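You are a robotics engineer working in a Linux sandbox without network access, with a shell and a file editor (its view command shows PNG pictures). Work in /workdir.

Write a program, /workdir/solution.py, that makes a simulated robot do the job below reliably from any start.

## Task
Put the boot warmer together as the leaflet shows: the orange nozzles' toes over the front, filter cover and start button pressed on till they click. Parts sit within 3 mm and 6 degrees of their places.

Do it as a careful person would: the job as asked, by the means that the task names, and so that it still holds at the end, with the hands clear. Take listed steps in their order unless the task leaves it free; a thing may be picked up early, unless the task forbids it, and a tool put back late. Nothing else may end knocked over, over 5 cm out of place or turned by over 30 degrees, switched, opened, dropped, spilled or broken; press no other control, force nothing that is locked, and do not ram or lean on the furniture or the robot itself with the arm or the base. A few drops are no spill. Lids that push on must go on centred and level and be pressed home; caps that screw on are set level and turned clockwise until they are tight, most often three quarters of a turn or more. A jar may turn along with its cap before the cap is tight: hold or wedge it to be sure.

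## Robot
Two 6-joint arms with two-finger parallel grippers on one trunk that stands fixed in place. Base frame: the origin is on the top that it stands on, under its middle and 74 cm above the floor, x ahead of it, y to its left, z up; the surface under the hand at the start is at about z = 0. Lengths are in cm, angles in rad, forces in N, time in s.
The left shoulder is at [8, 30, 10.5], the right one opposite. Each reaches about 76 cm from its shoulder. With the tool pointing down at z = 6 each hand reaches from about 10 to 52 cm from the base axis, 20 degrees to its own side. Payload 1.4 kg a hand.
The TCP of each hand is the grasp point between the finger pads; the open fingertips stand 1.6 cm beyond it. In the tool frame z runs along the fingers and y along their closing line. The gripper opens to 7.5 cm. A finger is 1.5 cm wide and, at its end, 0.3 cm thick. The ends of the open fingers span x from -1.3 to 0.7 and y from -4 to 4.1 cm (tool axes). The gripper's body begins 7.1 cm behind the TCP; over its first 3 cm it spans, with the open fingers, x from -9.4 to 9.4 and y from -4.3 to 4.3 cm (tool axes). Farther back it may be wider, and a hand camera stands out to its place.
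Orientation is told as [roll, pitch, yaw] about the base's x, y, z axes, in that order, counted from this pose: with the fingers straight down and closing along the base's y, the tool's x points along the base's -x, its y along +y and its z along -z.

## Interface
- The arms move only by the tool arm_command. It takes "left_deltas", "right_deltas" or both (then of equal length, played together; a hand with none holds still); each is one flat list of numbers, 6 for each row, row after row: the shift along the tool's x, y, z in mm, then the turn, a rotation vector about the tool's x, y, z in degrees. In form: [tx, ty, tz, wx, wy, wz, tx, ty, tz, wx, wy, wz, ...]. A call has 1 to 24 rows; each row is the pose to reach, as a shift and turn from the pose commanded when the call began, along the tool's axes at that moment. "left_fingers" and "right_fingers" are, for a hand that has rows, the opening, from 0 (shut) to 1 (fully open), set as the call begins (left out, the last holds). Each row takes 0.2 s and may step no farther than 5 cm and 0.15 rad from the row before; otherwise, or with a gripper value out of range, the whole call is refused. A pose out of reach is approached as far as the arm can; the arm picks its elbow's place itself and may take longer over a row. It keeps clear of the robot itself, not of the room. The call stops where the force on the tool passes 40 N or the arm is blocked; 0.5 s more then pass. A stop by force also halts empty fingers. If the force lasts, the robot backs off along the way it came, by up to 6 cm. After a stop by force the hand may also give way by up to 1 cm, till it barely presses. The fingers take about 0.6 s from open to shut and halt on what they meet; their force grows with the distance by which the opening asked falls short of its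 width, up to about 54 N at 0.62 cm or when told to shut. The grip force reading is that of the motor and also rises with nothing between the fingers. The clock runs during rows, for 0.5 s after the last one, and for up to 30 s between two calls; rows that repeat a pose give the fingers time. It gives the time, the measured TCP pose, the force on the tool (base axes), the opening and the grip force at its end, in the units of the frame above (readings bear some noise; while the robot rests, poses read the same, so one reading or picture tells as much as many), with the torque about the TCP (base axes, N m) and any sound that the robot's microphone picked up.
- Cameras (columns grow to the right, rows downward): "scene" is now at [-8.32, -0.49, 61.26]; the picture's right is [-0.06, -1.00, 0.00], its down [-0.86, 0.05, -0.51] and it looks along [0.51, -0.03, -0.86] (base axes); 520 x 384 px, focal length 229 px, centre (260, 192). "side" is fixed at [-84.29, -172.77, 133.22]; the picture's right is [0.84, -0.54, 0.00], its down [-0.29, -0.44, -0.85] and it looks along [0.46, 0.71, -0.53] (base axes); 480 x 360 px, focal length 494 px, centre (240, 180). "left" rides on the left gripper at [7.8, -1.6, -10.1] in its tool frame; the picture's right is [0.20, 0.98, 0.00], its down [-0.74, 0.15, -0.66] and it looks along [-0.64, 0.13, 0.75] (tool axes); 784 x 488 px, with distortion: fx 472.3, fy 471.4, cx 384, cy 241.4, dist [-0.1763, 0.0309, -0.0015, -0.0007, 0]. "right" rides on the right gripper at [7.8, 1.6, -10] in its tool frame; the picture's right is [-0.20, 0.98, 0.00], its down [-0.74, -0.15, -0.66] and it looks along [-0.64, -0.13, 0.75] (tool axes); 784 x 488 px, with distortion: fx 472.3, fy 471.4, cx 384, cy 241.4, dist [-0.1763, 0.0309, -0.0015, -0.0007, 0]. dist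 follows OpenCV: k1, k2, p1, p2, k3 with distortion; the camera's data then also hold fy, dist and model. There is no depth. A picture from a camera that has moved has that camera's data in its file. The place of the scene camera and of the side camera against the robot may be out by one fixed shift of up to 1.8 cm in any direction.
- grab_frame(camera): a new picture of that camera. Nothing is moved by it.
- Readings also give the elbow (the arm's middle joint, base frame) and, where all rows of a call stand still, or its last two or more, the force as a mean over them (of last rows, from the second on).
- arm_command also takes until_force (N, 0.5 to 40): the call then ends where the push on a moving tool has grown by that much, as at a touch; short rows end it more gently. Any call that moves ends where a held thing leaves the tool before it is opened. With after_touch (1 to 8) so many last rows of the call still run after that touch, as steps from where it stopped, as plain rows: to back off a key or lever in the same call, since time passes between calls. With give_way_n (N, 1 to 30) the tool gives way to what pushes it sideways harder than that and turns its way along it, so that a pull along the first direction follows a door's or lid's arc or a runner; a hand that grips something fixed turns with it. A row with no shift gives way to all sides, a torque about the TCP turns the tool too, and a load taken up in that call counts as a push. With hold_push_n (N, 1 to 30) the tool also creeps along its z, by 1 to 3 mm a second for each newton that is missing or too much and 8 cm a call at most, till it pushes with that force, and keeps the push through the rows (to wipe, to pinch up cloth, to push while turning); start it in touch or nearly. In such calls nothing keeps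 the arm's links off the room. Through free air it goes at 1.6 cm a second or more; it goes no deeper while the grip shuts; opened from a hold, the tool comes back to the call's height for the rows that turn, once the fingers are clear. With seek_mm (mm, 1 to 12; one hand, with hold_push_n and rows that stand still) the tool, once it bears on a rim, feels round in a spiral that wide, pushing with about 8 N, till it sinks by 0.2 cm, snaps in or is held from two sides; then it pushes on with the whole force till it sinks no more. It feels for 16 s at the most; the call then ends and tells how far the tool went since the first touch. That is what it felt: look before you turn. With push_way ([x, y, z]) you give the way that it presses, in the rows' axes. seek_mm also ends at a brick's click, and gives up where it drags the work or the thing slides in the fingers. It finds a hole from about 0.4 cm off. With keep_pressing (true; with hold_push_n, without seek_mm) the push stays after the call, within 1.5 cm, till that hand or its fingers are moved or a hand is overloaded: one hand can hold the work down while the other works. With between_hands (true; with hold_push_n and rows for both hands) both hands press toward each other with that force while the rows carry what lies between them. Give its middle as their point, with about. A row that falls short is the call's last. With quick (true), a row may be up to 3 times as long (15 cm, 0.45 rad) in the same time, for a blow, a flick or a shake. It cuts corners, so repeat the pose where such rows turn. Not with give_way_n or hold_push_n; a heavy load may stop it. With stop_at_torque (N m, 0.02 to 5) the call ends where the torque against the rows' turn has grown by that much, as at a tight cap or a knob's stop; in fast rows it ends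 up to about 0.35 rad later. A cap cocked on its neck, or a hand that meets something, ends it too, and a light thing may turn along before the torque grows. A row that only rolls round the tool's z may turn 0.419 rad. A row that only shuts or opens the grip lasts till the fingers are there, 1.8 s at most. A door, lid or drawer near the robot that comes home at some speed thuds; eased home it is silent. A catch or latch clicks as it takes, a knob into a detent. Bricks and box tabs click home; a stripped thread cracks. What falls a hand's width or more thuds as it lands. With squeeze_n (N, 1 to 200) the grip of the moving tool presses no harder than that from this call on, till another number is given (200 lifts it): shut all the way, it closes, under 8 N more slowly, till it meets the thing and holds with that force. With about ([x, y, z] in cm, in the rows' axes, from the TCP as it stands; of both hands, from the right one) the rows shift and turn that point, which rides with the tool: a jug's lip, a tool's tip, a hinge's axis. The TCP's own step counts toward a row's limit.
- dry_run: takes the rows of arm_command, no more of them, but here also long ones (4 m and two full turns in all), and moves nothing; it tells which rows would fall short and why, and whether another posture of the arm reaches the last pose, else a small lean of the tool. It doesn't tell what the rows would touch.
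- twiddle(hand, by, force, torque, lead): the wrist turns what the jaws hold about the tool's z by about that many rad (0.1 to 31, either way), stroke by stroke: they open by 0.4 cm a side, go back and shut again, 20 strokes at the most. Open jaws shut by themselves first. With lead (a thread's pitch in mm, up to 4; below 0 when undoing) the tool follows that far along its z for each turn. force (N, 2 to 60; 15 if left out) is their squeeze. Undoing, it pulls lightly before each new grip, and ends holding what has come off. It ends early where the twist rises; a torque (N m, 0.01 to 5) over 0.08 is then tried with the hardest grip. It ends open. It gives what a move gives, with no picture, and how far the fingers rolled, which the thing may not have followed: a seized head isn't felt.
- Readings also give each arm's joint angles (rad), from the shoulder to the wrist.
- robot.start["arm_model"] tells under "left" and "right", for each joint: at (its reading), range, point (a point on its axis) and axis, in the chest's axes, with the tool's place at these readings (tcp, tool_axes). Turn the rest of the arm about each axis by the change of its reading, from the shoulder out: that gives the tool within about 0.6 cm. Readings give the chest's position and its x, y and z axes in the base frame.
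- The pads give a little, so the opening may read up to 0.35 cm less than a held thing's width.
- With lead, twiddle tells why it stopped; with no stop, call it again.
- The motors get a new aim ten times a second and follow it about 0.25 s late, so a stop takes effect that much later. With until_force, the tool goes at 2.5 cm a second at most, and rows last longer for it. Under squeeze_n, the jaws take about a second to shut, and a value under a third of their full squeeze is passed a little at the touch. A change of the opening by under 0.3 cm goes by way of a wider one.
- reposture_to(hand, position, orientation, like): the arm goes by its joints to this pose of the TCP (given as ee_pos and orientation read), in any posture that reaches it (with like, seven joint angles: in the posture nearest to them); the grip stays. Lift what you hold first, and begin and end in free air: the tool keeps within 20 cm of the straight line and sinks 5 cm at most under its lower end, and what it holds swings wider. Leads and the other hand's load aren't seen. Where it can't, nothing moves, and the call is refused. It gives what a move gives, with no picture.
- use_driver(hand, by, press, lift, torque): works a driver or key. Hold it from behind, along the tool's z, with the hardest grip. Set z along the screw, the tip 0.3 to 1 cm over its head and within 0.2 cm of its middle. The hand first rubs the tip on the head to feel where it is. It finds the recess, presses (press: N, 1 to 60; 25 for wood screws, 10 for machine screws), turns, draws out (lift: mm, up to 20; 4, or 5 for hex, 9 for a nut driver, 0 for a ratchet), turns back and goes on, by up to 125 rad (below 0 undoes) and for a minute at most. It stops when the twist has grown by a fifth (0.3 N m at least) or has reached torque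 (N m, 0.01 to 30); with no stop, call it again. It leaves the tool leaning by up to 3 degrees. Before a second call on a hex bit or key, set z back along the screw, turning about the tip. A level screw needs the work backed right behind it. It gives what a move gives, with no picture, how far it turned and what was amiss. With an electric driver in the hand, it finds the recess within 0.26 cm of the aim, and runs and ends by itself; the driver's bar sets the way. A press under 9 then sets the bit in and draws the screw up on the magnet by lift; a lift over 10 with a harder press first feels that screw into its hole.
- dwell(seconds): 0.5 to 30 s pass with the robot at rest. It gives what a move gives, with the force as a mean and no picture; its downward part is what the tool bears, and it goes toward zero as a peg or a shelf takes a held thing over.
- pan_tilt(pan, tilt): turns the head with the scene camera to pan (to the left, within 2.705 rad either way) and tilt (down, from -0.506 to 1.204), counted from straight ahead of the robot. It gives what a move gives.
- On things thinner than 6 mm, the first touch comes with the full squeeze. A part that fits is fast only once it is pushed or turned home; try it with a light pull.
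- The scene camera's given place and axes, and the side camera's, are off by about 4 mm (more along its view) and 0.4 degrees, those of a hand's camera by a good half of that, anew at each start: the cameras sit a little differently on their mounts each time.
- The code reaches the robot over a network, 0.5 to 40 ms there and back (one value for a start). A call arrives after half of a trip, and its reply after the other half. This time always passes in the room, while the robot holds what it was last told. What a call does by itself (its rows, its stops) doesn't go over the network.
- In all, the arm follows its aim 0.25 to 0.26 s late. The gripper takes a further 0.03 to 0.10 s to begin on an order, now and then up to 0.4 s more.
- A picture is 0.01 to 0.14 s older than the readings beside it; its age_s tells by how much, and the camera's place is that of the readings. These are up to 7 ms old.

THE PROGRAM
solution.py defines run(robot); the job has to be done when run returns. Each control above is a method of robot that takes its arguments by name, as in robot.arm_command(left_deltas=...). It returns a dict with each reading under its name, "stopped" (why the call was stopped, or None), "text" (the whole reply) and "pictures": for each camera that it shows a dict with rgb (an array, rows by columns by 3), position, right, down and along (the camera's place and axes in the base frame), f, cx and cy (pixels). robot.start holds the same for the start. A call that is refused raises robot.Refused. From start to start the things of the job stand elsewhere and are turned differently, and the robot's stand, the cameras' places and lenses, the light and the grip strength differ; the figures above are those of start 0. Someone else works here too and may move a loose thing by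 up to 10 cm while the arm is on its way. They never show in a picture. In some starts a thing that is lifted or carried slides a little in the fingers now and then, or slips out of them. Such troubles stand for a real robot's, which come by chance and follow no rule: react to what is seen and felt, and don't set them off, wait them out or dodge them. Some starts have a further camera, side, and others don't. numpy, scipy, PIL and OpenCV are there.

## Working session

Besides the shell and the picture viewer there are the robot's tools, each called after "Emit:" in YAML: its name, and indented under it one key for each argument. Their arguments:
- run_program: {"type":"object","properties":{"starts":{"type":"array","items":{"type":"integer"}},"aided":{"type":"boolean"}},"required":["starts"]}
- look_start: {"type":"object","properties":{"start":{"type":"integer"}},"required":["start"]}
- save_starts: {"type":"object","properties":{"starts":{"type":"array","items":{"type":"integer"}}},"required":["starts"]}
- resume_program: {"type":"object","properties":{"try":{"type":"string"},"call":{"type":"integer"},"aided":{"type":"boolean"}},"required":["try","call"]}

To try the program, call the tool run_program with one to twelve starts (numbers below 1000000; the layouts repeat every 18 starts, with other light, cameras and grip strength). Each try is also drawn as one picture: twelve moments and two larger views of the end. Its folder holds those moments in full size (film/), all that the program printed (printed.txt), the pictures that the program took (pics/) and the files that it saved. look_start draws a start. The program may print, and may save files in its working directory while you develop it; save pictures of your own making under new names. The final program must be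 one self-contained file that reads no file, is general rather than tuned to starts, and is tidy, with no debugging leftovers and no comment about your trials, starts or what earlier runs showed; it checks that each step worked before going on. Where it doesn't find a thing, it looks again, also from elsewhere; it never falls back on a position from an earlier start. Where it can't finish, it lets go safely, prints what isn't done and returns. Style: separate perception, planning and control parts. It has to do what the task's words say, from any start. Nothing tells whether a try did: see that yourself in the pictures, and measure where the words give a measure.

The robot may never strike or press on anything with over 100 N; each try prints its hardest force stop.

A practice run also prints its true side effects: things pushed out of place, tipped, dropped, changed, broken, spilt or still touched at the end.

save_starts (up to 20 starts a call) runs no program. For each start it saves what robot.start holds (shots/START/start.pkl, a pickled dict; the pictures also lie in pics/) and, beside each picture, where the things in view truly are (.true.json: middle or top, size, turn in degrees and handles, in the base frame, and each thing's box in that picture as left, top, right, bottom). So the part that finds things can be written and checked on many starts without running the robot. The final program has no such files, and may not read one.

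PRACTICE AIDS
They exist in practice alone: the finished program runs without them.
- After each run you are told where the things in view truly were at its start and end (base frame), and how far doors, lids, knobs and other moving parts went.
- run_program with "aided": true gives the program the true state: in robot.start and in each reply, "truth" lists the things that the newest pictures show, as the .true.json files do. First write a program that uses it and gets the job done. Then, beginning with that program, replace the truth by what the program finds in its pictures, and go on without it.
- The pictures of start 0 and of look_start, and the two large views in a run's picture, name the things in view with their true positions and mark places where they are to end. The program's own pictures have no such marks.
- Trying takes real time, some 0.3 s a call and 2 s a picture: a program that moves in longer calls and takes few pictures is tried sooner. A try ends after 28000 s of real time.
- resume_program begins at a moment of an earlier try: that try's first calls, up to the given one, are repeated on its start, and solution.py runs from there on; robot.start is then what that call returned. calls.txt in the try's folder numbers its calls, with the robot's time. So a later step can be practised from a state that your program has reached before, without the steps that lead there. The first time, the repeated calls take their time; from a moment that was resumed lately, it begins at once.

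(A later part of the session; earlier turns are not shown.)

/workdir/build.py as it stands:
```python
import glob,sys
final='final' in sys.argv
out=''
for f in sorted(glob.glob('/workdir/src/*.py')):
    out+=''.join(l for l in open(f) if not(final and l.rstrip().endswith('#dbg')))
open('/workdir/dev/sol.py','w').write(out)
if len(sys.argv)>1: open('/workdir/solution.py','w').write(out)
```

```bash
cd /workdir && cat src/50_control.py
```

```text
# ======================================================================================
# Control
# ======================================================================================

class Setback(Exception):
    """Something did not go as planned; the job looks again and goes on from what it finds."""


class Impasse(Exception):
    """The job cannot go on."""


class Arm:
    """Moves one hand to true poses and keeps its estimate up to date."""

    ROWS_PER_CALL, LONGEST_ROW, WIDEST_ROW = 24, 3.5, 0.12
    STIFFNESS = np.array([80.0, 80.0, 80.0, 10.0, 10.0, 10.0])  # of the joints, in N m per rad
    PARKED = np.array([-0.45, -0.6, 1.8, 0.5, np.pi / 2, 0.0])
    SQUEEZE = 40

    def __init__(self, robot, hand, planner):
        self.robot, self.hand, self.planner, self.name = robot, hand, planner, hand.name
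        self.aim = hand.read_pose

    def run(self, aims, opening=None):
        """Runs rows given as poses of the kind that the motors read."""
        options = {"squeeze_n": self.SQUEEZE} if opening == 0 else {}
        if opening is not None:
            options[self.name + "_fingers"] = float(np.clip(opening / FULL_OPENING, 0, 1))
        for first in range(0, len(aims), self.ROWS_PER_CALL):
            chunk = np.array(aims[first:first + self.ROWS_PER_CALL])
            rows = to_twist(inverse(self.aim) @ chunk) * np.repeat([10, 1 / DEG], 3)
            reply = self.robot.arm_command(**{self.name + "_deltas": rows.ravel().tolist()}, **options)
            narrowed = self.hand.opening - reply[self.name + "_opening"]
            self.hand.update(self.hand.pose_in(reply))
            self.hand.opening = reply[self.name + "_opening"]
            self.planner.world.hear(self.hand, str(reply.get("heard")))
            short = "out of reach" in reply["text"]
            self.aim = self.hand.read_pose if short or reply["stopped"] else chunk[-1]
            far_short = short and norm(chunk[-1, :3, 3] - self.aim[:3, 3]) > 1.0
            if far_short:
                self.hand.barred.append(np.nan_to_num(self.hand.kinematics.joints(chunk[-1])))
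            dbg.moved(self, reply, len(chunk), options)  #dbg
            if reply["stopped"]:
                raise Setback(f"the {self.name} arm was {reply['stopped']}")
            if "meet the other arm" in reply["text"]:
                for hand in self.planner.world.hands:
                    hand.barred += [] if hand.held else [hand.q]
                raise Setback("the arms are in each other's way")
            if far_short and first + len(chunk) < len(aims):
                raise Setback(f"the {self.name} arm cannot follow its path")
            if self.hand.held and opening is None and narrowed > 0.8:
                raise Setback(f"the {self.hand.held.kind.name} has slipped in the fingers")

    def rows_to(self, aim, step):
        change = to_twist(inverse(self.aim) @ aim)
        count = int(max(norm(change[:3]) / step, norm(change[3:]) / (0.05 * step))) + 1
        return list(between(self.aim, aim, np.arange(1, count + 1) / count))

    def joints_for(self, goal):
        q = self.hand.joints(goal)
        if self.hand.kinematics.slack(q) < -0.02:
            raise Setback(f"the {self.name} arm cannot reach that far")
        return q

    def expect(self, goal, tolerance):
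        """Makes sure that the tool has got near a true pose."""
        if norm(goal[:3, 3] - self.hand.pose()[:3, 3]) > tolerance:
            self.relax()
            raise Setback(f"the {self.name} arm was held up")

    def glide(self, goal, step=1.2, tolerance=1.5):
        """Moves the tool straight to a true pose, allowing for how the arm trails its aim now."""
        rows = self.rows_to(self.hand.kinematics.tool(self.joints_for(goal)) @ inverse(self.hand.read_pose) @ self.aim, step)
        self.run(rows + rows[-1:])
        self.expect(goal, tolerance)

    def settle(self, goal, tolerance, point=np.zeros(3), tries=3):
        """Repeats a move until the joints' friction has left a point of the tool within the tolerance."""
        for _ in range(tries):
            now = self.hand.pose()
            distance = norm((carry(goal, point) - carry(now, point)) * [1, 1, 0.5])
            if distance < tolerance and norm(to_twist(inverse(now) @ goal)[3:]) < 0.8 * DEG + tolerance / 10:
                break
            self.glide(goal)
            if self.strained():
                self.relax()
                raise Setback(f"the {self.name} arm has met something")

    def travel(self, goal, opening=None):
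        """Follows a free path to joint angles, the slower the tighter it is."""
        self.hand.opening = opening or self.hand.opening
        corners = self.planner.path(self.hand, goal)
        if corners is None:
            raise Setback(f"the {self.name} arm finds no free path")
        q = np.vstack([self.planner.segment(*pair, step=0.25) for pair in zip(corners, corners[1:])])
        tools = self.hand.kinematics.tool(q)
        steps = np.repeat(np.clip(self.planner.clearance_now(self.hand, q[::6]), 0.8, self.LONGEST_ROW), 6)[1:len(q)]
        changes = to_twist(inverse(tools[:-1]) @ tools[1:])
        progress = np.cumsum(np.maximum(norm(changes[:, :3]), norm(changes[:, 3:]) * self.LONGEST_ROW / self.WIDEST_ROW) / steps)
        marks = np.linspace(0, progress[-1], int(progress[-1]) + 2)[1:]
        rows = list(tools[1:][np.minimum(np.searchsorted(progress, marks), len(progress) - 1)])
        self.run(self.rows_to(rows[0], 2.4) + rows[1:] + rows[-1:], opening)
        self.expect(self.hand.links(goal)[3], 2.5)

    def rise(self):
        """First move, before anything is known: up and back from the table."""
        start, origin = self.hand.read_pose, self.hand.kinematics.origin
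        outward = unit((start[:3, 3] - origin) * [1, 1, 0])
        self.run(self.rows_to(shift(z=2.5) @ start, 1.5))
        high = shift(*origin[:2], 26) @ shift(*33 * outward) @ hand_pose(np.arctan2(*outward[1::-1]), 40 * DEG)
        self.run(self.rows_to(high, 2.0))

    def back_off(self):
        """Leaves a tight spot on a straight line."""
        if self.planner.clearance_now(self.hand, self.hand.q[None])[0] < 1.0:
            goal = self.planner.way_out(self.hand)
            if goal is not None:
                self.relax()
                self.glide(goal, 0.8)

    def park(self):
        """Gets out of the way; if it cannot, it stays until the other arm has made room."""
        if norm(self.hand.q - self.PARKED) > 0.15:
            try:
                self.back_off()
                self.travel(self.PARKED)
                self.renew_aim()
            except (Setback, self.robot.Refused) as setback:
                print(f"Setback: {setback}.")
                dbg.log("SETBACK in park", setback)  #dbg

    def renew_aim(self):
        """Gives the aim as an absolute pose, since rows are relative and the robot may trim them without a word."""
        orientation = Rotation.from_matrix(self.aim[:3, :3] @ FINGERS_DOWN.T).as_euler("xyz")
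        reply = self.robot.reposture_to(hand=self.name, position=self.aim[:3, 3].tolist(), orientation=orientation.tolist(),
                                        like=np.insert(self.hand.q, 2, 0.0).tolist())
        self.hand.update(self.hand.pose_in(reply))
        self.aim = self.hand.read_pose if reply["stopped"] else self.aim
        dbg.moved(self, reply, 0, {})  #dbg

    def grip(self, opening):
        self.run([self.aim] * 3, opening)

    def strained(self):
        """Whether the tool trails its aim by more than friction and weight account for."""
        lag = to_twist(inverse(self.aim) @ self.hand.read_pose)
        return norm(lag[:3]) > 1.1 or norm(lag[3:]) > 2.2 * DEG

    def relax(self):
        """Takes the aim back to where the tool is, if it pushes on something."""
        if self.strained():
            self.run(self.rows_to(self.hand.read_pose, 1.0))

    def push(self, force, point):
        """Sets the soft joints to press a point of the tool straight down with that force."""
        kinematics = self.hand.kinematics
        heights = carry(kinematics.tool(self.hand.q + 1e-4 * np.eye(7, 6)), point[None])[:, 0, 2]
        levers = (heights[:6] - heights[6]) / 1e-4 / 100
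        rows = self.rows_to(kinematics.tool(self.hand.q - force * levers / self.STIFFNESS), 0.6)
        self.run(rows + rows[-1:])
```

```bash
cd /workdir && python3 build.py final && python3 dev/unused.py; grep -c dbg solution.py; awk 'length>130' solution.py | wc -l; wc -l solution.py; grep -n -i -E "truth|trial|start [0-9]|run 0|debug|open\(|pickle|np\.load|imread|imwrite" solution.py; head -60 solution.py; cp solution.py dev/cand_038.py; python3 -m pyflakes solution.py 2>&1 | head
```

```text
unused ['_', '__len__']
undefined []
[]
0
0
2535 solution.py
"""Assembles the boot warmer in the order of its leaflet.

The file has five parts: geometry and kinematics, models of the parts, perception
(edge matching feeding one Kalman filter over the parts' poses and the arms' errors),
planning (grasps, free paths) and control (guarded moves, the job itself).
Lengths are in cm and angles in rad; a pose is a 4 x 4 matrix in the base frame.
"""
import itertools
import re
from dataclasses import dataclass, field, replace

import cv2
import numpy as np
from scipy.spatial import ConvexHull
from scipy.spatial.distance import cdist
from scipy.spatial.transform import Rotation

# ======================================================================================
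# Geometry and kinematics
# ======================================================================================

UP = np.array([0.0, 0.0, 1.0])
FINGERS_DOWN = np.diag([-1.0, 1.0, -1.0])
DEG = np.pi / 180


def pose(rotation=np.eye(3), position=(0.0, 0.0, 0.0)):
    """Pose, or stack of poses, from rotation and position."""
    rotation, position = np.asarray(rotation), np.asarray(position)
    out = np.zeros(np.broadcast_shapes(rotation.shape[:-2], position.shape[:-1]) + (4, 4))
    out[..., :3, :3], out[..., :3, 3], out[..., 3, 3] = rotation, position, 1.0
    return out


def shift(x=0.0, y=0.0, z=0.0):
    return pose(position=(x, y, z))


def turn(axis, angle):
    """Pose, or stack of poses, turned about the x, y or z axis."""
    i, j = {"x": (1, 2), "y": (2, 0), "z": (0, 1)}[axis]
    out = np.tile(np.eye(4), np.shape(angle) + (1, 1))
    out[..., i, i] = out[..., j, j] = np.cos(angle)
    out[..., j, i], out[..., i, j] = np.sin(angle), -np.sin(angle)
    return out


def inverse(frame):
    back = np.swapaxes(frame[..., :3, :3], -1, -2)
    return pose(back, -(back @ frame[..., :3, 3:])[..., 0])


def carry(frame, points):
    """Points given in a frame (or in each of a stack of frames), in the frame's parent."""
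    moved = points @ np.swapaxes(frame[..., :3, :3], -1, -2)
    return moved + (frame[:3, 3] if frame.ndim == 2 else frame[..., None, :3, 3])


def from_twist(twist):
    """Pose from a shift and a rotation vector."""
python3.13: No module named pyflakes
```

Emit:
run_program:
  starts: [247,248,249,250,251,252,253,254,255,256]

```text
start 247: the program ran to its end; ended at 97 s after 48 calls; force stops 0; side effects: airer pan is still touched; picture: runs/038_start247/film.png
truly, at the start (base frame, cm): boot warmer base middle [30.8, -4.4, 3.6], turned -90.0 degrees; drip pan middle [19.9, 17.7, 0.8], turned 0.0 degrees; long grey tube middle [41.6, 37.1, 5.2], turned 133.0 degrees; long grey tube middle [28.7, 40.9, 5.2], turned 74.0 degrees; long grey tube middle [44.4, -12.3, 5.2], turned 164.0 degrees; long grey tube middle [9.3, -6.1, 5.2], turned -50.0 degrees; short black tube middle [39.3, 19.2, 3.7], turned -120.0 degrees; orange boot nozzle middle [22.5, 24.6, 3.2], turned -94.0 degrees; teal glove nozzle middle [35.4, 26.9, 3.4], turned -86.0 degrees; short black tube middle [4.2, -16.1, 3.7], turned -73.0 degrees; orange boot nozzle middle [38.4, -29.0, 3.2], turned 105.0 degrees; teal glove nozzle middle [27.7, -23.9, 3.4], turned 97.0 degrees; air filter middle [14.8, -15.9, 1.6], turned -109.0 degrees; cedar cartridge middle [25.8, -38.1, 1.6], turned -52.0 degrees; filter cover middle [16.4, -46.3, 1.9], turned 83.0 degrees; start button middle [29.6, 26.5, 0.9], turned -13.0 degrees
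truly, at the end (base frame, cm): boot warmer base middle [30.8, -4.4, 3.6], turned -90.0 degrees; drip pan middle [14.9, 17.2, 9.0], turned 3.0 degrees; long grey tube middle [41.6, 37.1, 5.2], turned 133.0 degrees; long grey tube middle [28.7, 40.9, 5.2], turned 74.0 degrees; long grey tube middle [44.4, -12.3, 5.2], turned 164.0 degrees; long grey tube middle [9.3, -6.1, 5.2], turned -50.0 degrees; short black tube middle [39.3, 19.2, 3.7], turned -120.0 degrees; orange boot nozzle middle [22.5, 24.6, 3.2], turned -94.0 degrees; teal glove nozzle middle [35.4, 26.9, 3.4], turned -86.0 degrees; short black tube middle [4.2, -16.1, 3.7], turned -73.0 degrees; orange boot nozzle middle [38.4, -29.0, 3.2], turned 105.0 degrees; teal glove nozzle middle [27.7, -23.9, 3.4], turned 97.0 degrees; air filter middle [14.8, -15.9, 1.6], turned -109.0 degrees; cedar cartridge middle [25.8, -38.1, 1.6], turned -52.0 degrees; filter cover middle [16.4, -46.3, 1.9], turned 83.0 degrees; start button middle [29.6, 26.5, 0.9], turned -13.0 degrees
Setback: the drip pan has moved.
Setback: the left arm cannot reach that far.
Cannot go on: there is no place for the drip pan.
Not done: drip pan, cedar cartridge, air filter, start button, filter cover, grey tube, grey tube, grey tube, grey tube, teal nozzle, teal nozzle, black tube, black tube, orange nozzle, orange nozzle.

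start 248: the program ran to its end; ended at 736 s after 458 calls; force stops 0; side effects: none; picture: runs/038_start248/film.png
truly, at the start (base frame, cm): boot warmer base middle [23.3, -6.6, 3.6], turned 167.0 degrees; drip pan middle [32.7, 11.5, 0.8], turned -5.0 degrees; long grey tube middle [46.6, 21.6, 5.2], turned -53.0 degrees; long grey tube middle [22.2, 35.9, 5.2], turned 2.0 degrees; long grey tube middle [28.3, -24.0, 5.2], turned -43.0 degrees; long grey tube middle [46.2, -52.3, 5.2], turned -112.0 degrees; short black tube middle [39.2, 19.9, 3.7], turned 107.0 degrees; orange boot nozzle middle [25.5, 20.8, 3.2], turned -94.0 degrees; teal glove nozzle middle [36.8, 29.5, 3.4], turned 20.0 degrees; short black tube middle [39.5, -26.5, 3.7], turned 127.0 degrees; orange boot nozzle middle [31.6, -36.7, 3.2], turned -96.0 degrees; teal glove nozzle middle [30.5, -30.5, 3.4], turned -84.0 degrees; air filter middle [13.0, -23.9, 1.6], turned -72.0 degrees; cedar cartridge middle [40.3, -44.6, 1.6], turned -40.0 degrees; filter cover middle [25.3, -48.8, 1.9], turned 67.0 degrees; start button middle [11.8, 17.1, 0.9], turned -93.0 degrees
truly, at the end (base frame, cm): boot warmer base middle [23.3, -6.6, 3.6], turned 167.0 degrees; drip pan middle [22.4, -10.7, 5.8], turned -13.0 degrees; long grey tube middle [18.9, -9.9, 10.6], turned -103.0 degrees; long grey tube middle [11.9, -8.3, 10.6], turned -132.0 degrees; long grey tube middle [25.9, -11.5, 10.6], turned -39.0 degrees; long grey tube middle [32.9, -13.1, 10.6], turned -48.0 degrees; short black tube middle [12.0, -8.3, 17.6], turned 13.0 degrees; orange boot nozzle middle [33.1, -11.8, 22.6], turned 167.0 degrees; teal glove nozzle middle [25.9, -11.5, 17.3], turned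 -42.0 degrees; short black tube middle [32.9, -13.1, 17.6], turned 161.0 degrees; orange boot nozzle middle [12.3, -7.2, 22.6], turned 166.0 degrees; teal glove nozzle middle [18.9, -10.0, 17.3], turned -87.0 degrees; cedar cartridge middle [29.1, -3.0, 6.6], turned 37.0 degrees; filter cover middle [31.2, -3.5, 6.9], turned 167.0 degrees; start button middle [15.2, 0.4, 5.9], turned -135.0 degrees
The boot warmer is put together.

start 249: the program ran to its end; ended at 806 s after 503 calls; force stops 0; side effects: none; picture: runs/038_start249/film.png
truly, at the start (base frame, cm): boot warmer base middle [34.8, -14.0, 3.6], turned -89.0 degrees; drip pan middle [45.4, 18.5, 0.8], turned 98.0 degrees; long grey tube middle [49.7, -2.0, 5.2], turned 104.0 degrees; long grey tube middle [20.1, -6.4, 5.2], turned 103.0 degrees; long grey tube middle [43.8, -38.7, 5.2], turned -156.0 degrees; long grey tube middle [20.8, -33.9, 5.2], turned -147.0 degrees; short black tube middle [14.6, 18.6, 3.7], turned -135.0 degrees; orange boot nozzle middle [14.1, 9.1, 3.2], turned -122.0 degrees; teal glove nozzle middle [22.5, 17.0, 3.4], turned -144.0 degrees; short black tube middle [56.3, -41.7, 3.7], turned 18.0 degrees; orange boot nozzle middle [34.2, -42.7, 3.2], turned 124.0 degrees; teal glove nozzle middle [35.4, -33.9, 3.4], turned -91.0 degrees; air filter middle [16.6, -23.9, 1.6], turned -80.0 degrees; cedar cartridge middle [10.9, -42.5, 1.6], turned 77.0 degrees; filter cover middle [31.1, -57.0, 1.9], turned 126.0 degrees; start button middle [35.9, 17.9, 0.9], turned 36.0 degrees
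truly, at the end (base frame, cm): boot warmer base middle [34.8, -14.0, 3.6], turned -89.0 degrees; drip pan middle [39.1, -13.9, 5.8], turned 91.0 degrees; long grey tube middle [38.8, -3.1, 10.6], turned 104.0 degrees; long grey tube middle [39.1, -17.6, 10.6], turned 56.0 degrees; long grey tube middle [39.3, -24.7, 10.6], turned -132.0 degrees; long grey tube middle [38.9, -10.3, 10.6], turned -95.0 degrees; short black tube middle [38.9, -3.2, 17.6], turned -145.0 degrees; orange boot nozzle middle [38.1, -24.7, 22.6], turned -88.0 degrees; teal glove nozzle middle [39.1, -17.5, 17.3], turned 140.0 degrees; short black tube middle [39.3, -24.7, 17.6], turned 35.0 degrees; orange boot nozzle middle [37.6, -3.2, 22.6], turned -89.0 degrees; teal glove nozzle middle [38.9, -10.3, 17.3], turned -148.0 degrees; air filter middle [29.8, -5.0, 6.6], turned -142.0 degrees; cedar cartridge middle [29.9, -9.5, 6.6], turned 134.0 degrees; filter cover middle [29.9, -7.1, 6.9], turned -89.0 degrees; start button middle [30.1, -23.6, 5.9], turned -13.0 degrees
Setback: the filter cover has moved.
The boot warmer is put together.

start 250: the program ran to its end; ended at 863 s after 547 calls; force stops 0; side effects: none; picture: runs/038_start250/film.png
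truly, at the start (base frame, cm): boot warmer base middle [39.1, -23.1, 3.6], turned -86.0 degrees; drip pan middle [37.8, -3.1, 0.8], turned 0.0 degrees; long grey tube middle [46.0, 7.8, 5.2], turned -54.0 degrees; long grey tube middle [52.7, 19.3, 5.2], turned 24.0 degrees; long grey tube middle [48.8, -50.2, 5.2], turned 95.0 degrees; long grey tube middle [14.4, -33.1, 5.2], turned 85.0 degrees; short black tube middle [7.8, -9.3, 3.7], turned 59.0 degrees; orange boot nozzle middle [28.9, 5.3, 3.2], turned 152.0 degrees; teal glove nozzle middle [37.1, 12.7, 3.4], turned -71.0 degrees; short black tube middle [11.7, -47.1, 3.7], turned -78.0 degrees; orange boot nozzle middle [29.2, -53.1, 3.2], turned -78.0 degrees; teal glove nozzle middle [36.6, -43.8, 3.4], turned -89.0 degrees; air filter middle [19.8, -45.1, 1.6], turned 9.0 degrees; cedar cartridge middle [25.2, -60.4, 1.6], turned -38.0 degrees; filter cover middle [41.5, -58.9, 1.9], turned -25.0 degrees; start button middle [36.3, 19.6, 0.9], turned -53.0 degrees
truly, at the end (base frame, cm): boot warmer base middle [39.1, -23.1, 3.6], turned -86.0 degrees; drip pan middle [43.3, -22.7, 5.8], turned 94.0 degrees; long grey tube middle [43.9, -33.6, 10.6], turned -115.0 degrees; long grey tube middle [43.5, -26.4, 10.6], turned -18.0 degrees; long grey tube middle [43.1, -19.2, 10.6], turned 136.0 degrees; long grey tube middle [42.6, -12.1, 10.6], turned -136.0 degrees; short black tube middle [44.0, -33.6, 17.6], turned -55.0 degrees; orange boot nozzle middle [41.3, -12.1, 22.6], turned -86.0 degrees; teal glove nozzle middle [43.5, -26.4, 17.3], turned -156.0 degrees; short black tube middle [42.6, -12.1, 17.6], turned 25.0 degrees; orange boot nozzle middle [42.7, -33.6, 22.6], turned -86.0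 degrees; teal glove nozzle middle [43.1, -19.2, 17.3], turned -100.0 degrees; air filter middle [33.8, -14.3, 6.6], turned 102.0 degrees; cedar cartridge middle [34.0, -18.7, 6.6], turned 37.0 degrees; filter cover middle [33.9, -16.4, 6.9], turned 93.0 degrees; start button middle [34.7, -32.9, 5.9], turned -82.0 degrees
Setback: the right arm was stopped in row 4 (right hand): the held thing left the tool; the commanded pose is now the measured one.
The drip pan has fallen.
The boot warmer is put together.

start 251: the program ran to its end; ended at 748 s after 467 calls; force stops 0; side effects: none; picture: runs/038_start251/film.png
truly, at the start (base frame, cm): boot warmer base middle [28.9, -15.4, 3.6], turned 176.0 degrees; drip pan middle [27.2, 8.2, 0.8], turned 9.0 degrees; long grey tube middle [38.8, 21.4, 5.2], turned 1.0 degrees; long grey tube middle [9.0, 7.6, 5.2], turned 13.0 degrees; long grey tube middle [35.1, -44.6, 5.2], turned 110.0 degrees; long grey tube middle [49.3, -27.4, 5.2], turned 75.0 degrees; short black tube middle [56.6, 26.5, 3.7], turned 136.0 degrees; orange boot nozzle middle [22.1, 20.0, 3.2], turned 157.0 degrees; teal glove nozzle middle [41.0, 32.0, 3.4], turned -87.0 degrees; short black tube middle [51.2, -52.8, 3.7], turned 149.0 degrees; orange boot nozzle middle [41.8, -36.8, 3.2], turned -92.0 degrees; teal glove nozzle middle [36.7, -30.2, 3.4], turned -109.0 degrees; air filter middle [27.9, -35.2, 1.6], turned -116.0 degrees; cedar cartridge middle [43.1, -53.6, 1.6], turned 99.0 degrees; filter cover middle [25.1, -51.2, 1.9], turned 170.0 degrees; start button middle [32.5, 26.9, 0.9], turned -54.0 degrees
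truly, at the end (base frame, cm): boot warmer base middle [28.9, -15.4, 3.6], turned 176.0 degrees; drip pan middle [28.7, -19.6, 5.8], turned -4.0 degrees; long grey tube middle [25.1, -19.4, 10.6], turned -80.0 degrees; long grey tube middle [39.4, -20.3, 10.6], turned -57.0 degrees; long grey tube middle [18.0, -18.9, 10.6], turned 179.0 degrees; long grey tube middle [32.2, -19.8, 10.6], turned 92.0 degrees; short black tube middle [17.9, -18.8, 17.6], turned 58.0 degrees; orange boot nozzle middle [17.9, -17.5, 22.6], turned 176.0 degrees; teal glove nozzle middle [25.1, -19.3, 17.3], turned -152.0 degrees; short black tube middle [39.3, -20.3, 17.6], turned 145.0 degrees; orange boot nozzle middle [39.5, -19.1, 22.6], turned 175.0 degrees; teal glove nozzle middle [32.2, -19.9, 17.3], turned -112.0 degrees; air filter middle [38.3, -11.2, 6.6], turned -76.0 degrees; cedar cartridge middle [33.9, -10.9, 6.6], turned 151.0 degrees; filter cover middle [36.2, -11.1, 6.9], turned 176.0 degrees; start button middle [19.8, -9.8, 5.9], turned -143.0 degrees
The boot warmer is put together.

start 252: the program ran to its end; ended at 757 s after 483 calls; force stops 0; side effects: none; picture: runs/038_start252/film.png
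truly, at the start (base frame, cm): boot warmer base middle [32.5, -10.4, 3.6], turned -169.0 degrees; drip pan middle [35.4, 7.9, 0.8], turned -3.0 degrees; long grey tube middle [45.7, 22.8, 5.2], turned 136.0 degrees; long grey tube middle [7.7, 14.9, 5.2], turned -146.0 degrees; long grey tube middle [17.3, -38.9, 5.2], turned 23.0 degrees; long grey tube middle [50.1, -42.5, 5.2], turned -57.0 degrees; short black tube middle [25.3, 36.1, 3.7], turned -178.0 degrees; orange boot nozzle middle [23.5, 16.8, 3.2], turned -104.0 degrees; teal glove nozzle middle [37.9, 19.4, 3.4], turned -91.0 degrees; short black tube middle [22.8, -28.9, 3.7], turned -133.0 degrees; orange boot nozzle middle [29.6, -44.0, 3.2], turned -95.0 degrees; teal glove nozzle middle [35.8, -37.5, 3.4], turned -76.0 degrees; air filter middle [30.3, -28.5, 1.6], turned -110.0 degrees; cedar cartridge middle [49.7, -34.7, 1.6], turned -58.0 degrees; filter cover middle [40.5, -51.3, 1.9], turned 95.0 degrees; start button middle [23.7, 23.0, 0.9], turned -87.0 degrees
truly, at the end (base frame, cm): boot warmer base middle [32.5, -10.4, 3.6], turned -169.0 degrees; drip pan middle [33.4, -14.4, 5.8], turned 11.0 degrees; long grey tube middle [22.7, -16.8, 10.6], turned 73.0 degrees; long grey tube middle [36.9, -13.8, 10.6], turned 135.0 degrees; long grey tube middle [29.8, -15.2, 10.6], turned 119.0 degrees; long grey tube middle [43.9, -12.3, 10.6], turned -17.0 degrees; short black tube middle [22.7, -16.7, 17.6], turned 23.0 degrees; orange boot nozzle middle [22.4, -15.4, 22.6], turned -169.0 degrees; teal glove nozzle middle [29.8, -15.2, 17.3], turned -119.0 degrees; short black tube middle [43.9, -12.3, 17.6], turned -107.0 degrees; orange boot nozzle middle [43.6, -11.1, 22.6],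 turned -168.0 degrees; teal glove nozzle middle [36.9, -13.7, 17.3], turned -18.0 degrees; air filter middle [40.5, -3.9, 6.6], turned -70.0 degrees; cedar cartridge middle [36.2, -4.7, 6.6], turned -16.0 degrees; filter cover middle [38.4, -4.3, 6.9], turned -168.0 degrees; start button middle [22.2, -7.4, 5.9], turned 144.0 degrees
Setback: the black tube has moved.
The boot warmer is put together.

start 253: the program ran to its end; ended at 769 s after 485 calls; force stops 0; side effects: none; picture: runs/038_start253/film.png
truly, at the start (base frame, cm): boot warmer base middle [34.3, 18.4, 3.6], turned 167.0 degrees; drip pan middle [41.3, 38.7, 0.8], turned -2.0 degrees; long grey tube middle [46.4, 48.1, 5.2], turned 176.0 degrees; long grey tube middle [14.7, 61.9, 5.2], turned 14.0 degrees; long grey tube middle [48.3, -5.2, 5.2], turned 18.0 degrees; long grey tube middle [34.6, 2.4, 5.2], turned -92.0 degrees; short black tube middle [33.5, 64.7, 3.7], turned 137.0 degrees; orange boot nozzle middle [21.3, 42.4, 3.2], turned -68.0 degrees; teal glove nozzle middle [22.6, 51.0, 3.4], turned -91.0 degrees; short black tube middle [30.8, -21.3, 3.7], turned -166.0 degrees; orange boot nozzle middle [26.0, -14.6, 3.2], turned -104.0 degrees; teal glove nozzle middle [41.5, -7.2, 3.4], turned -170.0 degrees; air filter middle [20.1, 1.4, 1.6], turned -96.0 degrees; cedar cartridge middle [48.1, 1.0, 1.6], turned 35.0 degrees; filter cover middle [44.5, -21.5, 1.9], turned 173.0 degrees; start button middle [26.0, 57.4, 0.9], turned -128.0 degrees
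truly, at the end (base frame, cm): boot warmer base middle [34.3, 18.4, 3.6], turned 167.0 degrees; drip pan middle [33.4, 14.4, 5.8], turned -12.0 degrees; long grey tube middle [29.9, 15.1, 10.6], turned 134.0 degrees; long grey tube middle [43.9, 12.0, 10.6], turned -84.0 degrees; long grey tube middle [22.8, 16.7, 10.6], turned 63.0 degrees; long grey tube middle [36.9, 13.5, 10.6], turned -77.0 degrees; short black tube middle [43.9, 12.0, 17.6], turned 79.0 degrees; orange boot nozzle middle [23.1, 17.8, 22.6], turned 167.0 degrees; teal glove nozzle middle [29.8, 15.2, 17.3], turned 177.0 degrees; short black tube middle [22.8, 16.7, 17.6], turned -135.0 degrees; orange boot nozzle middle [44.2, 13.2, 22.6], turned 167.0 degrees; teal glove nozzle middle [36.8, 13.5, 17.3], turned -156.0 degrees; cedar cartridge middle [39.8, 22.0, 6.6], turned 17.0 degrees; filter cover middle [42.1, 21.6, 6.9], turned -12.0 degrees; start button middle [26.1, 25.4, 6.0], turned 175.0 degrees; green lace peg middle [31.2, -52.2, 1.4], turned -90.0 degrees
truly, parts that move: light switch rocker turns from -7 (shut) to 7 (open) degrees: 7 at the start, 7 to 7 on the way, 7 at the end
The boot warmer is put together.

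start 254: the program ran to its end; ended at 744 s after 463 calls; force stops 0; side effects: none; picture: runs/038_start254/film.png
truly, at the start (base frame, cm): boot warmer base middle [16.3, 1.2, 3.6], turned -85.0 degrees; drip pan middle [35.0, 1.0, 0.8], turned 84.0 degrees; long grey tube middle [46.9, 5.9, 5.2], turned -43.0 degrees; long grey tube middle [20.4, 24.0, 5.2], turned 67.0 degrees; long grey tube middle [20.7, -20.1, 5.2], turned 155.0 degrees; long grey tube middle [40.5, -52.1, 5.2], turned -28.0 degrees; short black tube middle [36.8, 40.9, 3.7], turned 125.0 degrees; orange boot nozzle middle [29.5, 23.4, 3.2], turned -83.0 degrees; teal glove nozzle middle [37.7, 33.0, 3.4], turned 122.0 degrees; short black tube middle [55.8, -32.8, 3.7], turned 13.0 degrees; orange boot nozzle middle [37.9, -32.5, 3.2], turned -76.0 degrees; teal glove nozzle middle [40.2, -20.8, 3.4], turned -115.0 degrees; air filter middle [30.1, -32.0, 1.6], turned -81.0 degrees; cedar cartridge middle [25.6, -41.8, 1.6], turned 73.0 degrees; filter cover middle [34.9, -42.4, 1.9], turned -87.0 degrees; start button middle [22.4, 32.2, 0.9], turned -85.0 degrees
truly, at the end (base frame, cm): boot warmer base middle [16.3, 1.2, 3.6], turned -85.0 degrees; drip pan middle [20.4, 1.5, 5.8], turned 95.0 degrees; long grey tube middle [20.2, 5.1, 10.6], turned -60.0 degrees; long grey tube middle [21.4, -9.3, 10.6], turned -6.0 degrees; long grey tube middle [19.6, 12.2, 10.6], turned 161.0 degrees; long grey tube middle [20.7, -2.0, 10.6], turned 61.0 degrees; short black tube middle [19.6, 12.3, 17.6], turned 52.0 degrees; orange boot nozzle middle [20.0, -9.4, 22.6], turned -85.0 degrees; teal glove nozzle middle [20.8, -2.0, 17.3], turned 36.0 degrees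; short black tube middle [21.3, -9.3, 17.6], turned 71.0 degrees; orange boot nozzle middle [18.3, 12.2, 22.6], turned -86.0 degrees; teal glove nozzle middle [20.2, 5.1, 17.3], turned -67.0 degrees; air filter middle [10.7, 10.0, 6.6], turned -4.0 degrees; cedar cartridge middle [11.1, 5.5, 6.6], turned -177.0 degrees; filter cover middle [10.9, 7.8, 6.9], turned 95.0 degrees; start button middle [12.1, -8.7, 5.9], turned 160.0 degrees
The boot warmer is put together.

start 255: the program ran to its end; ended at 805 s after 484 calls; force stops 0; side effects: none; picture: runs/038_start255/film.png
truly, at the start (base frame, cm): boot warmer base middle [26.1, 3.2, 3.6], turned 157.0 degrees; drip pan middle [37.8, 26.9, 0.8], turned 0.0 degrees; long grey tube middle [16.7, 25.8, 5.2], turned 24.0 degrees; long grey tube middle [45.4, 48.0, 5.2], turned -82.0 degrees; long grey tube middle [43.6, -15.6, 5.2], turned 140.0 degrees; long grey tube middle [28.0, -23.7, 5.2], turned 77.0 degrees; short black tube middle [13.1, 47.6, 3.7], turned -138.0 degrees; orange boot nozzle middle [21.4, 36.8, 3.2], turned -99.0 degrees; teal glove nozzle middle [36.2, 36.8, 3.4], turned -87.0 degrees; short black tube middle [42.8, -44.4, 3.7], turned 139.0 degrees; orange boot nozzle middle [39.2, -23.6, 3.2], turned -100.0 degrees; teal glove nozzle middle [34.5, -15.9, 3.4], turned 99.0 degrees; air filter middle [21.6, -14.6, 1.6], turned -120.0 degrees; cedar cartridge middle [48.8, -24.1, 1.6], turned -51.0 degrees; filter cover middle [25.2, -32.4, 1.9], turned -9.0 degrees; start button middle [28.7, 37.8, 0.9], turned -63.0 degrees
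truly, at the end (base frame, cm): boot warmer base middle [26.1, 3.2, 3.6], turned 157.0 degrees; drip pan middle [24.5, -0.7, 5.8], turned -23.0 degrees; long grey tube middle [14.4, 3.5, 10.6], turned -176.0 degrees; long grey tube middle [27.8, -2.0, 10.6], turned -158.0 degrees; long grey tube middle [21.2, 0.8, 10.6], turned 179.0 degrees; long grey tube middle [34.4, -4.7, 10.6], turned 100.0 degrees; short black tube middle [14.5, 3.6, 17.6], turned 61.0 degrees; orange boot nozzle middle [15.0, 4.8, 22.6], turned 158.0 degrees; teal glove nozzle middle [27.7, -2.0, 17.3], turned -158.0 degrees; short black tube middle [34.5, -4.7, 17.6], turned -133.0 degrees; orange boot nozzle middle [35.0, -3.5, 22.6], turned 157.0 degrees; teal glove nozzle middle [21.2, 0.9, 17.3], turned 146.0 degrees; air filter middle [36.4, 4.1, 6.6], turned -85.0 degrees; cedar cartridge middle [32.2, 5.8, 6.6], turned -12.0 degrees; filter cover middle [34.4, 5.0, 6.9], turned 157.0 degrees; start button middle [19.3, 11.5, 5.9], turned -132.0 degrees
The boot warmer is put together.

start 256: the program ran to its end; ended at 717 s after 463 calls; force stops 0; side effects: none; picture: runs/038_start256/film.png
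truly, at the start (base frame, cm): boot warmer base middle [40.0, 7.3, 3.6], turned -91.0 degrees; drip pan middle [37.6, 28.1, 0.8], turned 0.0 degrees; long grey tube middle [48.3, 35.7, 5.2], turned 42.0 degrees; long grey tube middle [22.3, 19.9, 5.2], turned -11.0 degrees; long grey tube middle [43.3, -14.5, 5.2], turned 71.0 degrees; long grey tube middle [28.6, -39.4, 5.2], turned -124.0 degrees; short black tube middle [54.8, 50.6, 3.7], turned 37.0 degrees; orange boot nozzle middle [21.8, 36.3, 3.2], turned -113.0 degrees; teal glove nozzle middle [36.9, 35.3, 3.4], turned -92.0 degrees; short black tube middle [45.3, -38.7, 3.7], turned 28.0 degrees; orange boot nozzle middle [41.8, -24.5, 3.2], turned -50.0 degrees; teal glove nozzle middle [33.8, -16.3, 3.4], turned -18.0 degrees; air filter middle [18.3, -8.2, 1.6], turned -123.0 degrees; cedar cartridge middle [57.9, -25.7, 1.6], turned -9.0 degrees; filter cover middle [19.3, -26.0, 1.9], turned -24.0 degrees; start button middle [32.2, 43.4, 0.9], turned -78.0 degrees
truly, at the end (base frame, cm): boot warmer base middle [40.0, 7.3, 3.6], turned -91.0 degrees; drip pan middle [44.2, 7.1, 5.8], turned -91.0 degrees; long grey tube middle [44.5, 18.0, 10.6], turned 14.0 degrees; long grey tube middle [44.3, 10.8, 10.6], turned 9.0 degrees; long grey tube middle [44.1, 3.7, 10.6], turned 89.0 degrees; long grey tube middle [43.9, -3.6, 10.6], turned -56.0 degrees; short black tube middle [44.5, 17.9, 17.6], turned 7.0 degrees; orange boot nozzle middle [43.3, 18.0, 22.6], turned -91.0 degrees; teal glove nozzle middle [44.3, 10.9, 17.3], turned -134.0 degrees; short black tube middle [43.9, -3.5, 17.6], turned 74.0 degrees; orange boot nozzle middle [42.6, -3.6, 22.6], turned -91.0 degrees; teal glove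 nozzle middle [44.1, 3.7, 17.3], turned -1.0 degrees; air filter middle [35.5, 16.6, 6.6], turned -65.0 degrees; filter cover middle [35.4, 14.4, 6.9], turned 89.0 degrees; start button middle [34.8, -2.1, 5.9], turned -177.0 degrees; light switch rocker middle [73.5, 40.0, 45.3], turned to 7.0 degrees (shut -7.0, open 7.0)
truly, parts that move: light switch rocker turns from -7 (shut) to 7 (open) degrees: 7 at the start, 7 to 7 on the way, 7 at the end
Setback: the left arm was held up.
The boot warmer is put together.
```

```bash
cd /workdir && ls runs/038_start247 runs/038_start247/pics | head -60; tail -22 runs/038_start247/calls.txt | cut -c1-260; python3 -c "
from PIL import Image
im=Image.open('runs/038_start247/film.png'); print(im.size); im.thumbnail((1300,1300)); im.save('v/m.png')"
```

```text
runs/038_start247:
calls.txt
film
film.png
pics
printed.txt
solution.py

runs/038_start247/pics:
000_left.json
000_left.png
000_right.json
000_right.png
000_scene.json
000_scene.png
000_side.json
000_side.png
011_scene.json
011_scene.png
014_right.json
014_right.png
017_right.json
017_right.png
020_right.json
020_right.png
025_left.json
025_left.png
028_left.json
028_left.png
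030_left.json
030_left.png
036_left.json
036_left.png
038_left.json
038_left.png
043_scene.json
043_scene.png
046_left.json
046_left.png
048_left.json
048_left.png
053_left.json
053_left.png
057_scene.json
057_scene.png
059_scene.json
059_scene.png
061_scene.json
061_scene.png
27 66.3 s grab_frame
28 68.4 s arm_command
29 68.4 s grab_frame
30 71.8 s arm_command
31 75.5 s arm_command
32 76.3 s reposture_to
33 76.3 s grab_frame
34 82.8 s arm_command
35 82.8 s grab_frame
36 84.9 s arm_command
37 84.9 s grab_frame
38 87.0 s arm_command
39 88.7 s arm_command
40 90.0 s arm_command
41 90.0 s grab_frame
42 91.9 s arm_command
43 94.0 s arm_command
44 94.1 s grab_frame
45 95.5 s arm_command
46 95.6 s grab_frame
47 97.1 s arm_command
48 97.1 s grab_frame
(1280, 1000)
```

View /workdir/v/m.png

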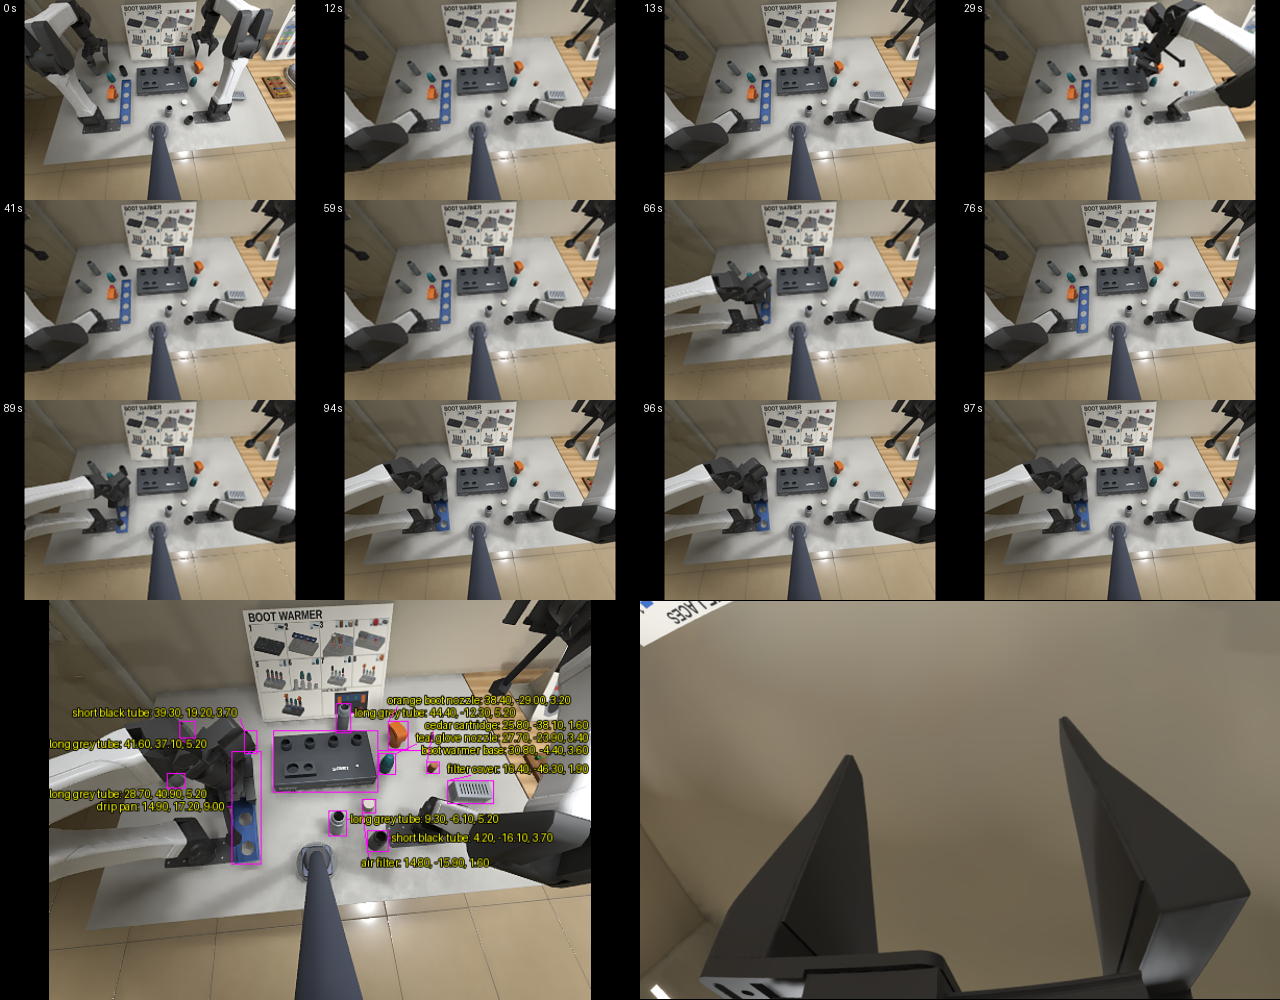

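```bash
cd /workdir && python3 build.py dev && cat dev/dbg.py | head -150
```

```text
import numpy as np, cv2, pickle, time, os
from scipy.spatial.transform import Rotation as Rot
LOG=[None]; CAND=[]; TRACK=[]; ST=dict(n=0,calls=0,truth=None,t0=time.time(),job=None,data=None)
np.set_printoptions(suppress=True,linewidth=200)
SAVE=os.environ.get('NOSAVE') is None
def log(*a):
    if LOG[0] is None: LOG[0]=open('log.txt','w')
    print(*a,file=LOG[0],flush=True)
def start(job): ST['job']=job
def candidate(kind,level,match,colour,merit): CAND.append((kind.name,level,match.support,match.shown,colour,merit))
def name(b): return b.kind.name.split()[0 if b.kind.name.split()[0] not in('filter','start','drip') else 1][:5] if hasattr(b,'kind') else 'fing'
def tracked(sight,body,match,moved=None):
    if match: TRACK.append(f'{name(body)}:{match.support:.2f}/{match.shown:.1f}'+('*' if moved is not None else '')+('?' if getattr(body,'lost',0) else ''))
SEEN={}
def realigned(sight,body,match,other):
    if other and other.support>match.support-0.03: TRACK.append(f'[ALIAS {name(body)} {match.support:.2f}/{match.shown:.1f}>{other.support:.2f}/{other.shown:.1f}]')
def found(job):
    W=job.world; new=[b for b in W.bodies if not b.lost and SEEN.get(id(b),True)]
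    for b in W.bodies: SEEN[id(b)]=b.lost
    if new or W.missing(): log('FOUND',*[f"{name(b)}{np.round(b.middle(),1)}t{np.degrees(np.arccos(np.clip(b.pose()[2,2],-1,1))):.0f}" for b in new],'MISSING',[k.name for k in W.missing()])
def frame(reply): ST['truth']=reply.get('truth'); ST['calls']+=1; ST['data']=reply['pictures']
def tw(T): return np.r_[T[:3,3],np.degrees(Rot.from_matrix(T[:3,:3]).as_rotvec())]
def moved(arm,r,n,opt):
    ST['calls']+=1; h=arm.name; H=arm.hand
    ex={k:v for k,v in r.items() if not k.startswith(('left','right','chest','head')) and k not in('text','pictures','truth','time','stopped')}
    d=H.read_pose[:3,3]-arm.aim[:3,3]; a=np.degrees(Rot.from_matrix(H.read_pose[:3,:3]@arm.aim[:3,:3].T).as_rotvec())
    log(f"#{ST['calls']} {r['time']:.0f} {h[0]} n{n}",np.round(H.pose()[:3,3],2),'lag',np.round(d,2),np.round(a,1),'F',np.round(r[h+'_wrist_force']).astype(int),f"o{r[h+'_opening']} g{r[h+'_grip_force']:.0f}",{k.split('_')[-1]:(round(v,2) if isinstance(v,float) else v) for k,v in opt.items()} or '',r['stopped'] or '',ex or '')
    if r.get('truth'): ST['mtruth']=r['truth']
    with open('moves.pkl','ab') as f: pickle.dump(dict(h=h,aim=arm.aim,read=H.read_pose,r={k:v for k,v in r.items() if k!='pictures'},n=n,opt=opt,call=ST['calls']),f)
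def transfer(T):
    if T is None: log('TRANSFER none'); return
    log(f"TRANSFER {T.body.kind.name} {T.hand.name} at {np.round(T.body.pose()[:3,3],1)} -> {'slot' if T.slot else 'table'} {np.round(T.goal[:3,3],1)} lean {np.degrees(np.arccos(np.clip(T.goal[2,2],-1,1))):.0f} tilt {np.degrees(np.arctan2(np.hypot(*T.grasp.tool[:2,2]),-T.grasp.tool[2,2])):.0f} wide {T.grasp.wide:.1f} cost {T.cost:.1f} real {time.time()-ST['t0']:.0f}s")
NAME={'boot warmer base':'base','drip pan':'drip pan','long grey tube':'grey tube','short black tube':'black tube','orange boot nozzle':'orange nozzle','teal glove nozzle':'teal nozzle','air filter':'air filter','cedar cartridge':'cedar cartridge','filter cover':'filter cover','start button':'start button'}
def looked(job,sight):
    W=job.world; out=[]
    T=ST['truth']
    if isinstance(T,dict): T=T.get('things')
    for t in T or []:
        c=[b for b in W.bodies if b.kind.name==NAME.get(t['name'])]
        if c:
            b=min(c,key=lambda b:np.linalg.norm(b.middle()-t['centre'])); d=b.middle()-t['centre']
            if b.parent in W.hands or b.kind.name=='base' or np.linalg.norm(d)>1.5: out.append(f"{name(b)}{np.round(d,2)}t{t.get('tilt')}/{np.degrees(np.arccos(min(1,b.pose()[2,2]))):.1f}")
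    for b in W.bodies:
        if b.lost: SEEN[id(b)]=True; out.append('LOST:'+name(b))
    log(f"#{ST['calls']} LOOK {ST['n']} {sight.camera.name}",' '.join(TRACK),'| err' if out else '',*out); TRACK.clear()
    if SAVE:
        os.makedirs('ov',exist_ok=True); cv2.imwrite(f"ov/{ST['n']:03d}.jpg",overlay(sight,scale=2 if sight.camera.name=='scene' else 1.5),[1,85])
        with open('looks.pkl','ab') as f: pickle.dump(dict(n=ST['n'],call=ST['calls'],cam=sight.camera.name,eye=sight.camera.pose(),truth=T,bodies=[(b.kind.name,b.pose(),b.lost) for b in W.bodies],hands=[(h.q.copy(),h.errors.copy(),h.opening,h.pose(),h.camera.local) for h in W.hands]),f)
    ST['n']+=1
def overlay(sight,things=None,scale=2,gamma=0.7):
    pic=sight.picture; inv=np.linalg.inv
    im=cv2.resize(((pic.rgb[...,::-1]/255.)**gamma*255).astype('uint8'),None,fx=scale,fy=scale,interpolation=cv2.INTER_CUBIC)
    eye=sight.camera.pose()
    if things is None: things=[b for b in sight.world.bodies if not b.lost]+(sight.camera.parent.fingers() if sight.camera.name!='scene' else [])
    for b in things:
        P=inv(eye)@b.pose(); sm,_=sight.outline(b.shape,P,sight.screens(b))
        if len(sm)<2: continue
        u,n,L=sight.trace(b.shape,P,sm); o,c=pic.nearest_edges(u,n,b.shape.shade[sm],1.2)
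        for p,a,g in zip(u,o,c): cv2.circle(im,tuple(np.round((p*scale+(scale-1)/2)*4).astype(int)),4,(0,255,0) if g>0.014 and abs(a)<1.1 else (0,0,255),-1,cv2.LINE_AA,2)
    return im[::-1,::-1].copy() if pic.lens.any() else im

# ---- checkpoints and experiments
import io
G={}
def _names():
    d={k:v for k,v in G.items() if isinstance(v,type) or callable(v) and getattr(v,'__module__','')==G['__name__']}
    for k in G['KINDS']: d['kind:'+k.name]=k; d['shape:'+k.name]=k.shape
    return d
def checkpoint(job):
    ids={id(v):k for k,v in _names().items()}; ids[id(job.robot)]='robot'
    class P(pickle.Pickler):
        def persistent_id(self,o): return ids.get(id(o))
    os.makedirs('ck',exist_ok=True)
    with open(f"ck/{ST['calls']}.pkl",'wb') as f: P(f).dump(job)
    log('CHECKPOINT',ST['calls'])
def restore(path,robot):
    d=_names(); d['robot']=robot
    class U(pickle.Unpickler):
        def persistent_load(self,k): return d[k]
    ST['calls']=int(os.path.basename(path)[:-4]); job=U(open(path,'rb')).load(); ST['job']=job
    return job
def experiment(robot,g):
    G.update(g)
    if not os.path.exists('/workdir/dev/exp.py'): return False
    e=dict(g); exec(compile(open('/workdir/dev/exp.py').read(),'exp.py','exec'),e); e['experiment'](robot); return True

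# ---- fault injection (practice only): dev/faults.json = {"lift": p, "hover": p, "kinds": [...], "most": n}
import json
FAULT=dict(done=set(),rng=None,n=0)
def fault(job,stage,transfer):
    if not os.path.exists('/workdir/dev/faults.json'): return
    cfg=json.load(open('/workdir/dev/faults.json')); body=transfer.body
    if FAULT['rng'] is None: FAULT['rng']=np.random.default_rng(int(abs(job.robot.start['left_ee_pos'][0]*1000+job.robot.start['right_ee_pos'][2]*100))+cfg.get('seed',0))
    rng=FAULT['rng']; key=(stage,job.world.bodies.index(body))
    if key in FAULT['done'] or FAULT['n']>=cfg.get('most',99) or cfg.get('kinds') and body.kind.name not in cfg['kinds']: return
    FAULT['done'].add(key)
    if rng.random()>cfg.get(stage,0): return
    FAULT['n']+=1; arm=job.arms[transfer.hand]; H=transfer.hand; g=G
    up,tilt=(rng.uniform(*cfg.get('up',(1,5))),rng.uniform(*cfg.get('tilt',(5,35)))) if stage=='lift' else (1.0,rng.uniform(0,10))
    side=np.r_[rng.normal(0,cfg.get('side',2),2),0] if stage=='hover' else np.zeros(3)
    log(f'FAULT {stage} {body.kind.name} up {up:.1f} tilt {tilt:.0f}'); print(f'FAULT {stage} {body.kind.name}.')
    arm.glide(g['shift'](z=up)@H.pose()); arm.glide(g['shift'](*side)@H.pose()@g['turn']('y',np.radians(tilt)))
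    H.held=None; arm.grip(min(7.5,H.opening+0.8)); H.held=body
    if stage=='lift': arm.glide(g['shift'](z=cfg.get('after',2))@H.pose())
    raise g['Setback']('fault injected')
```

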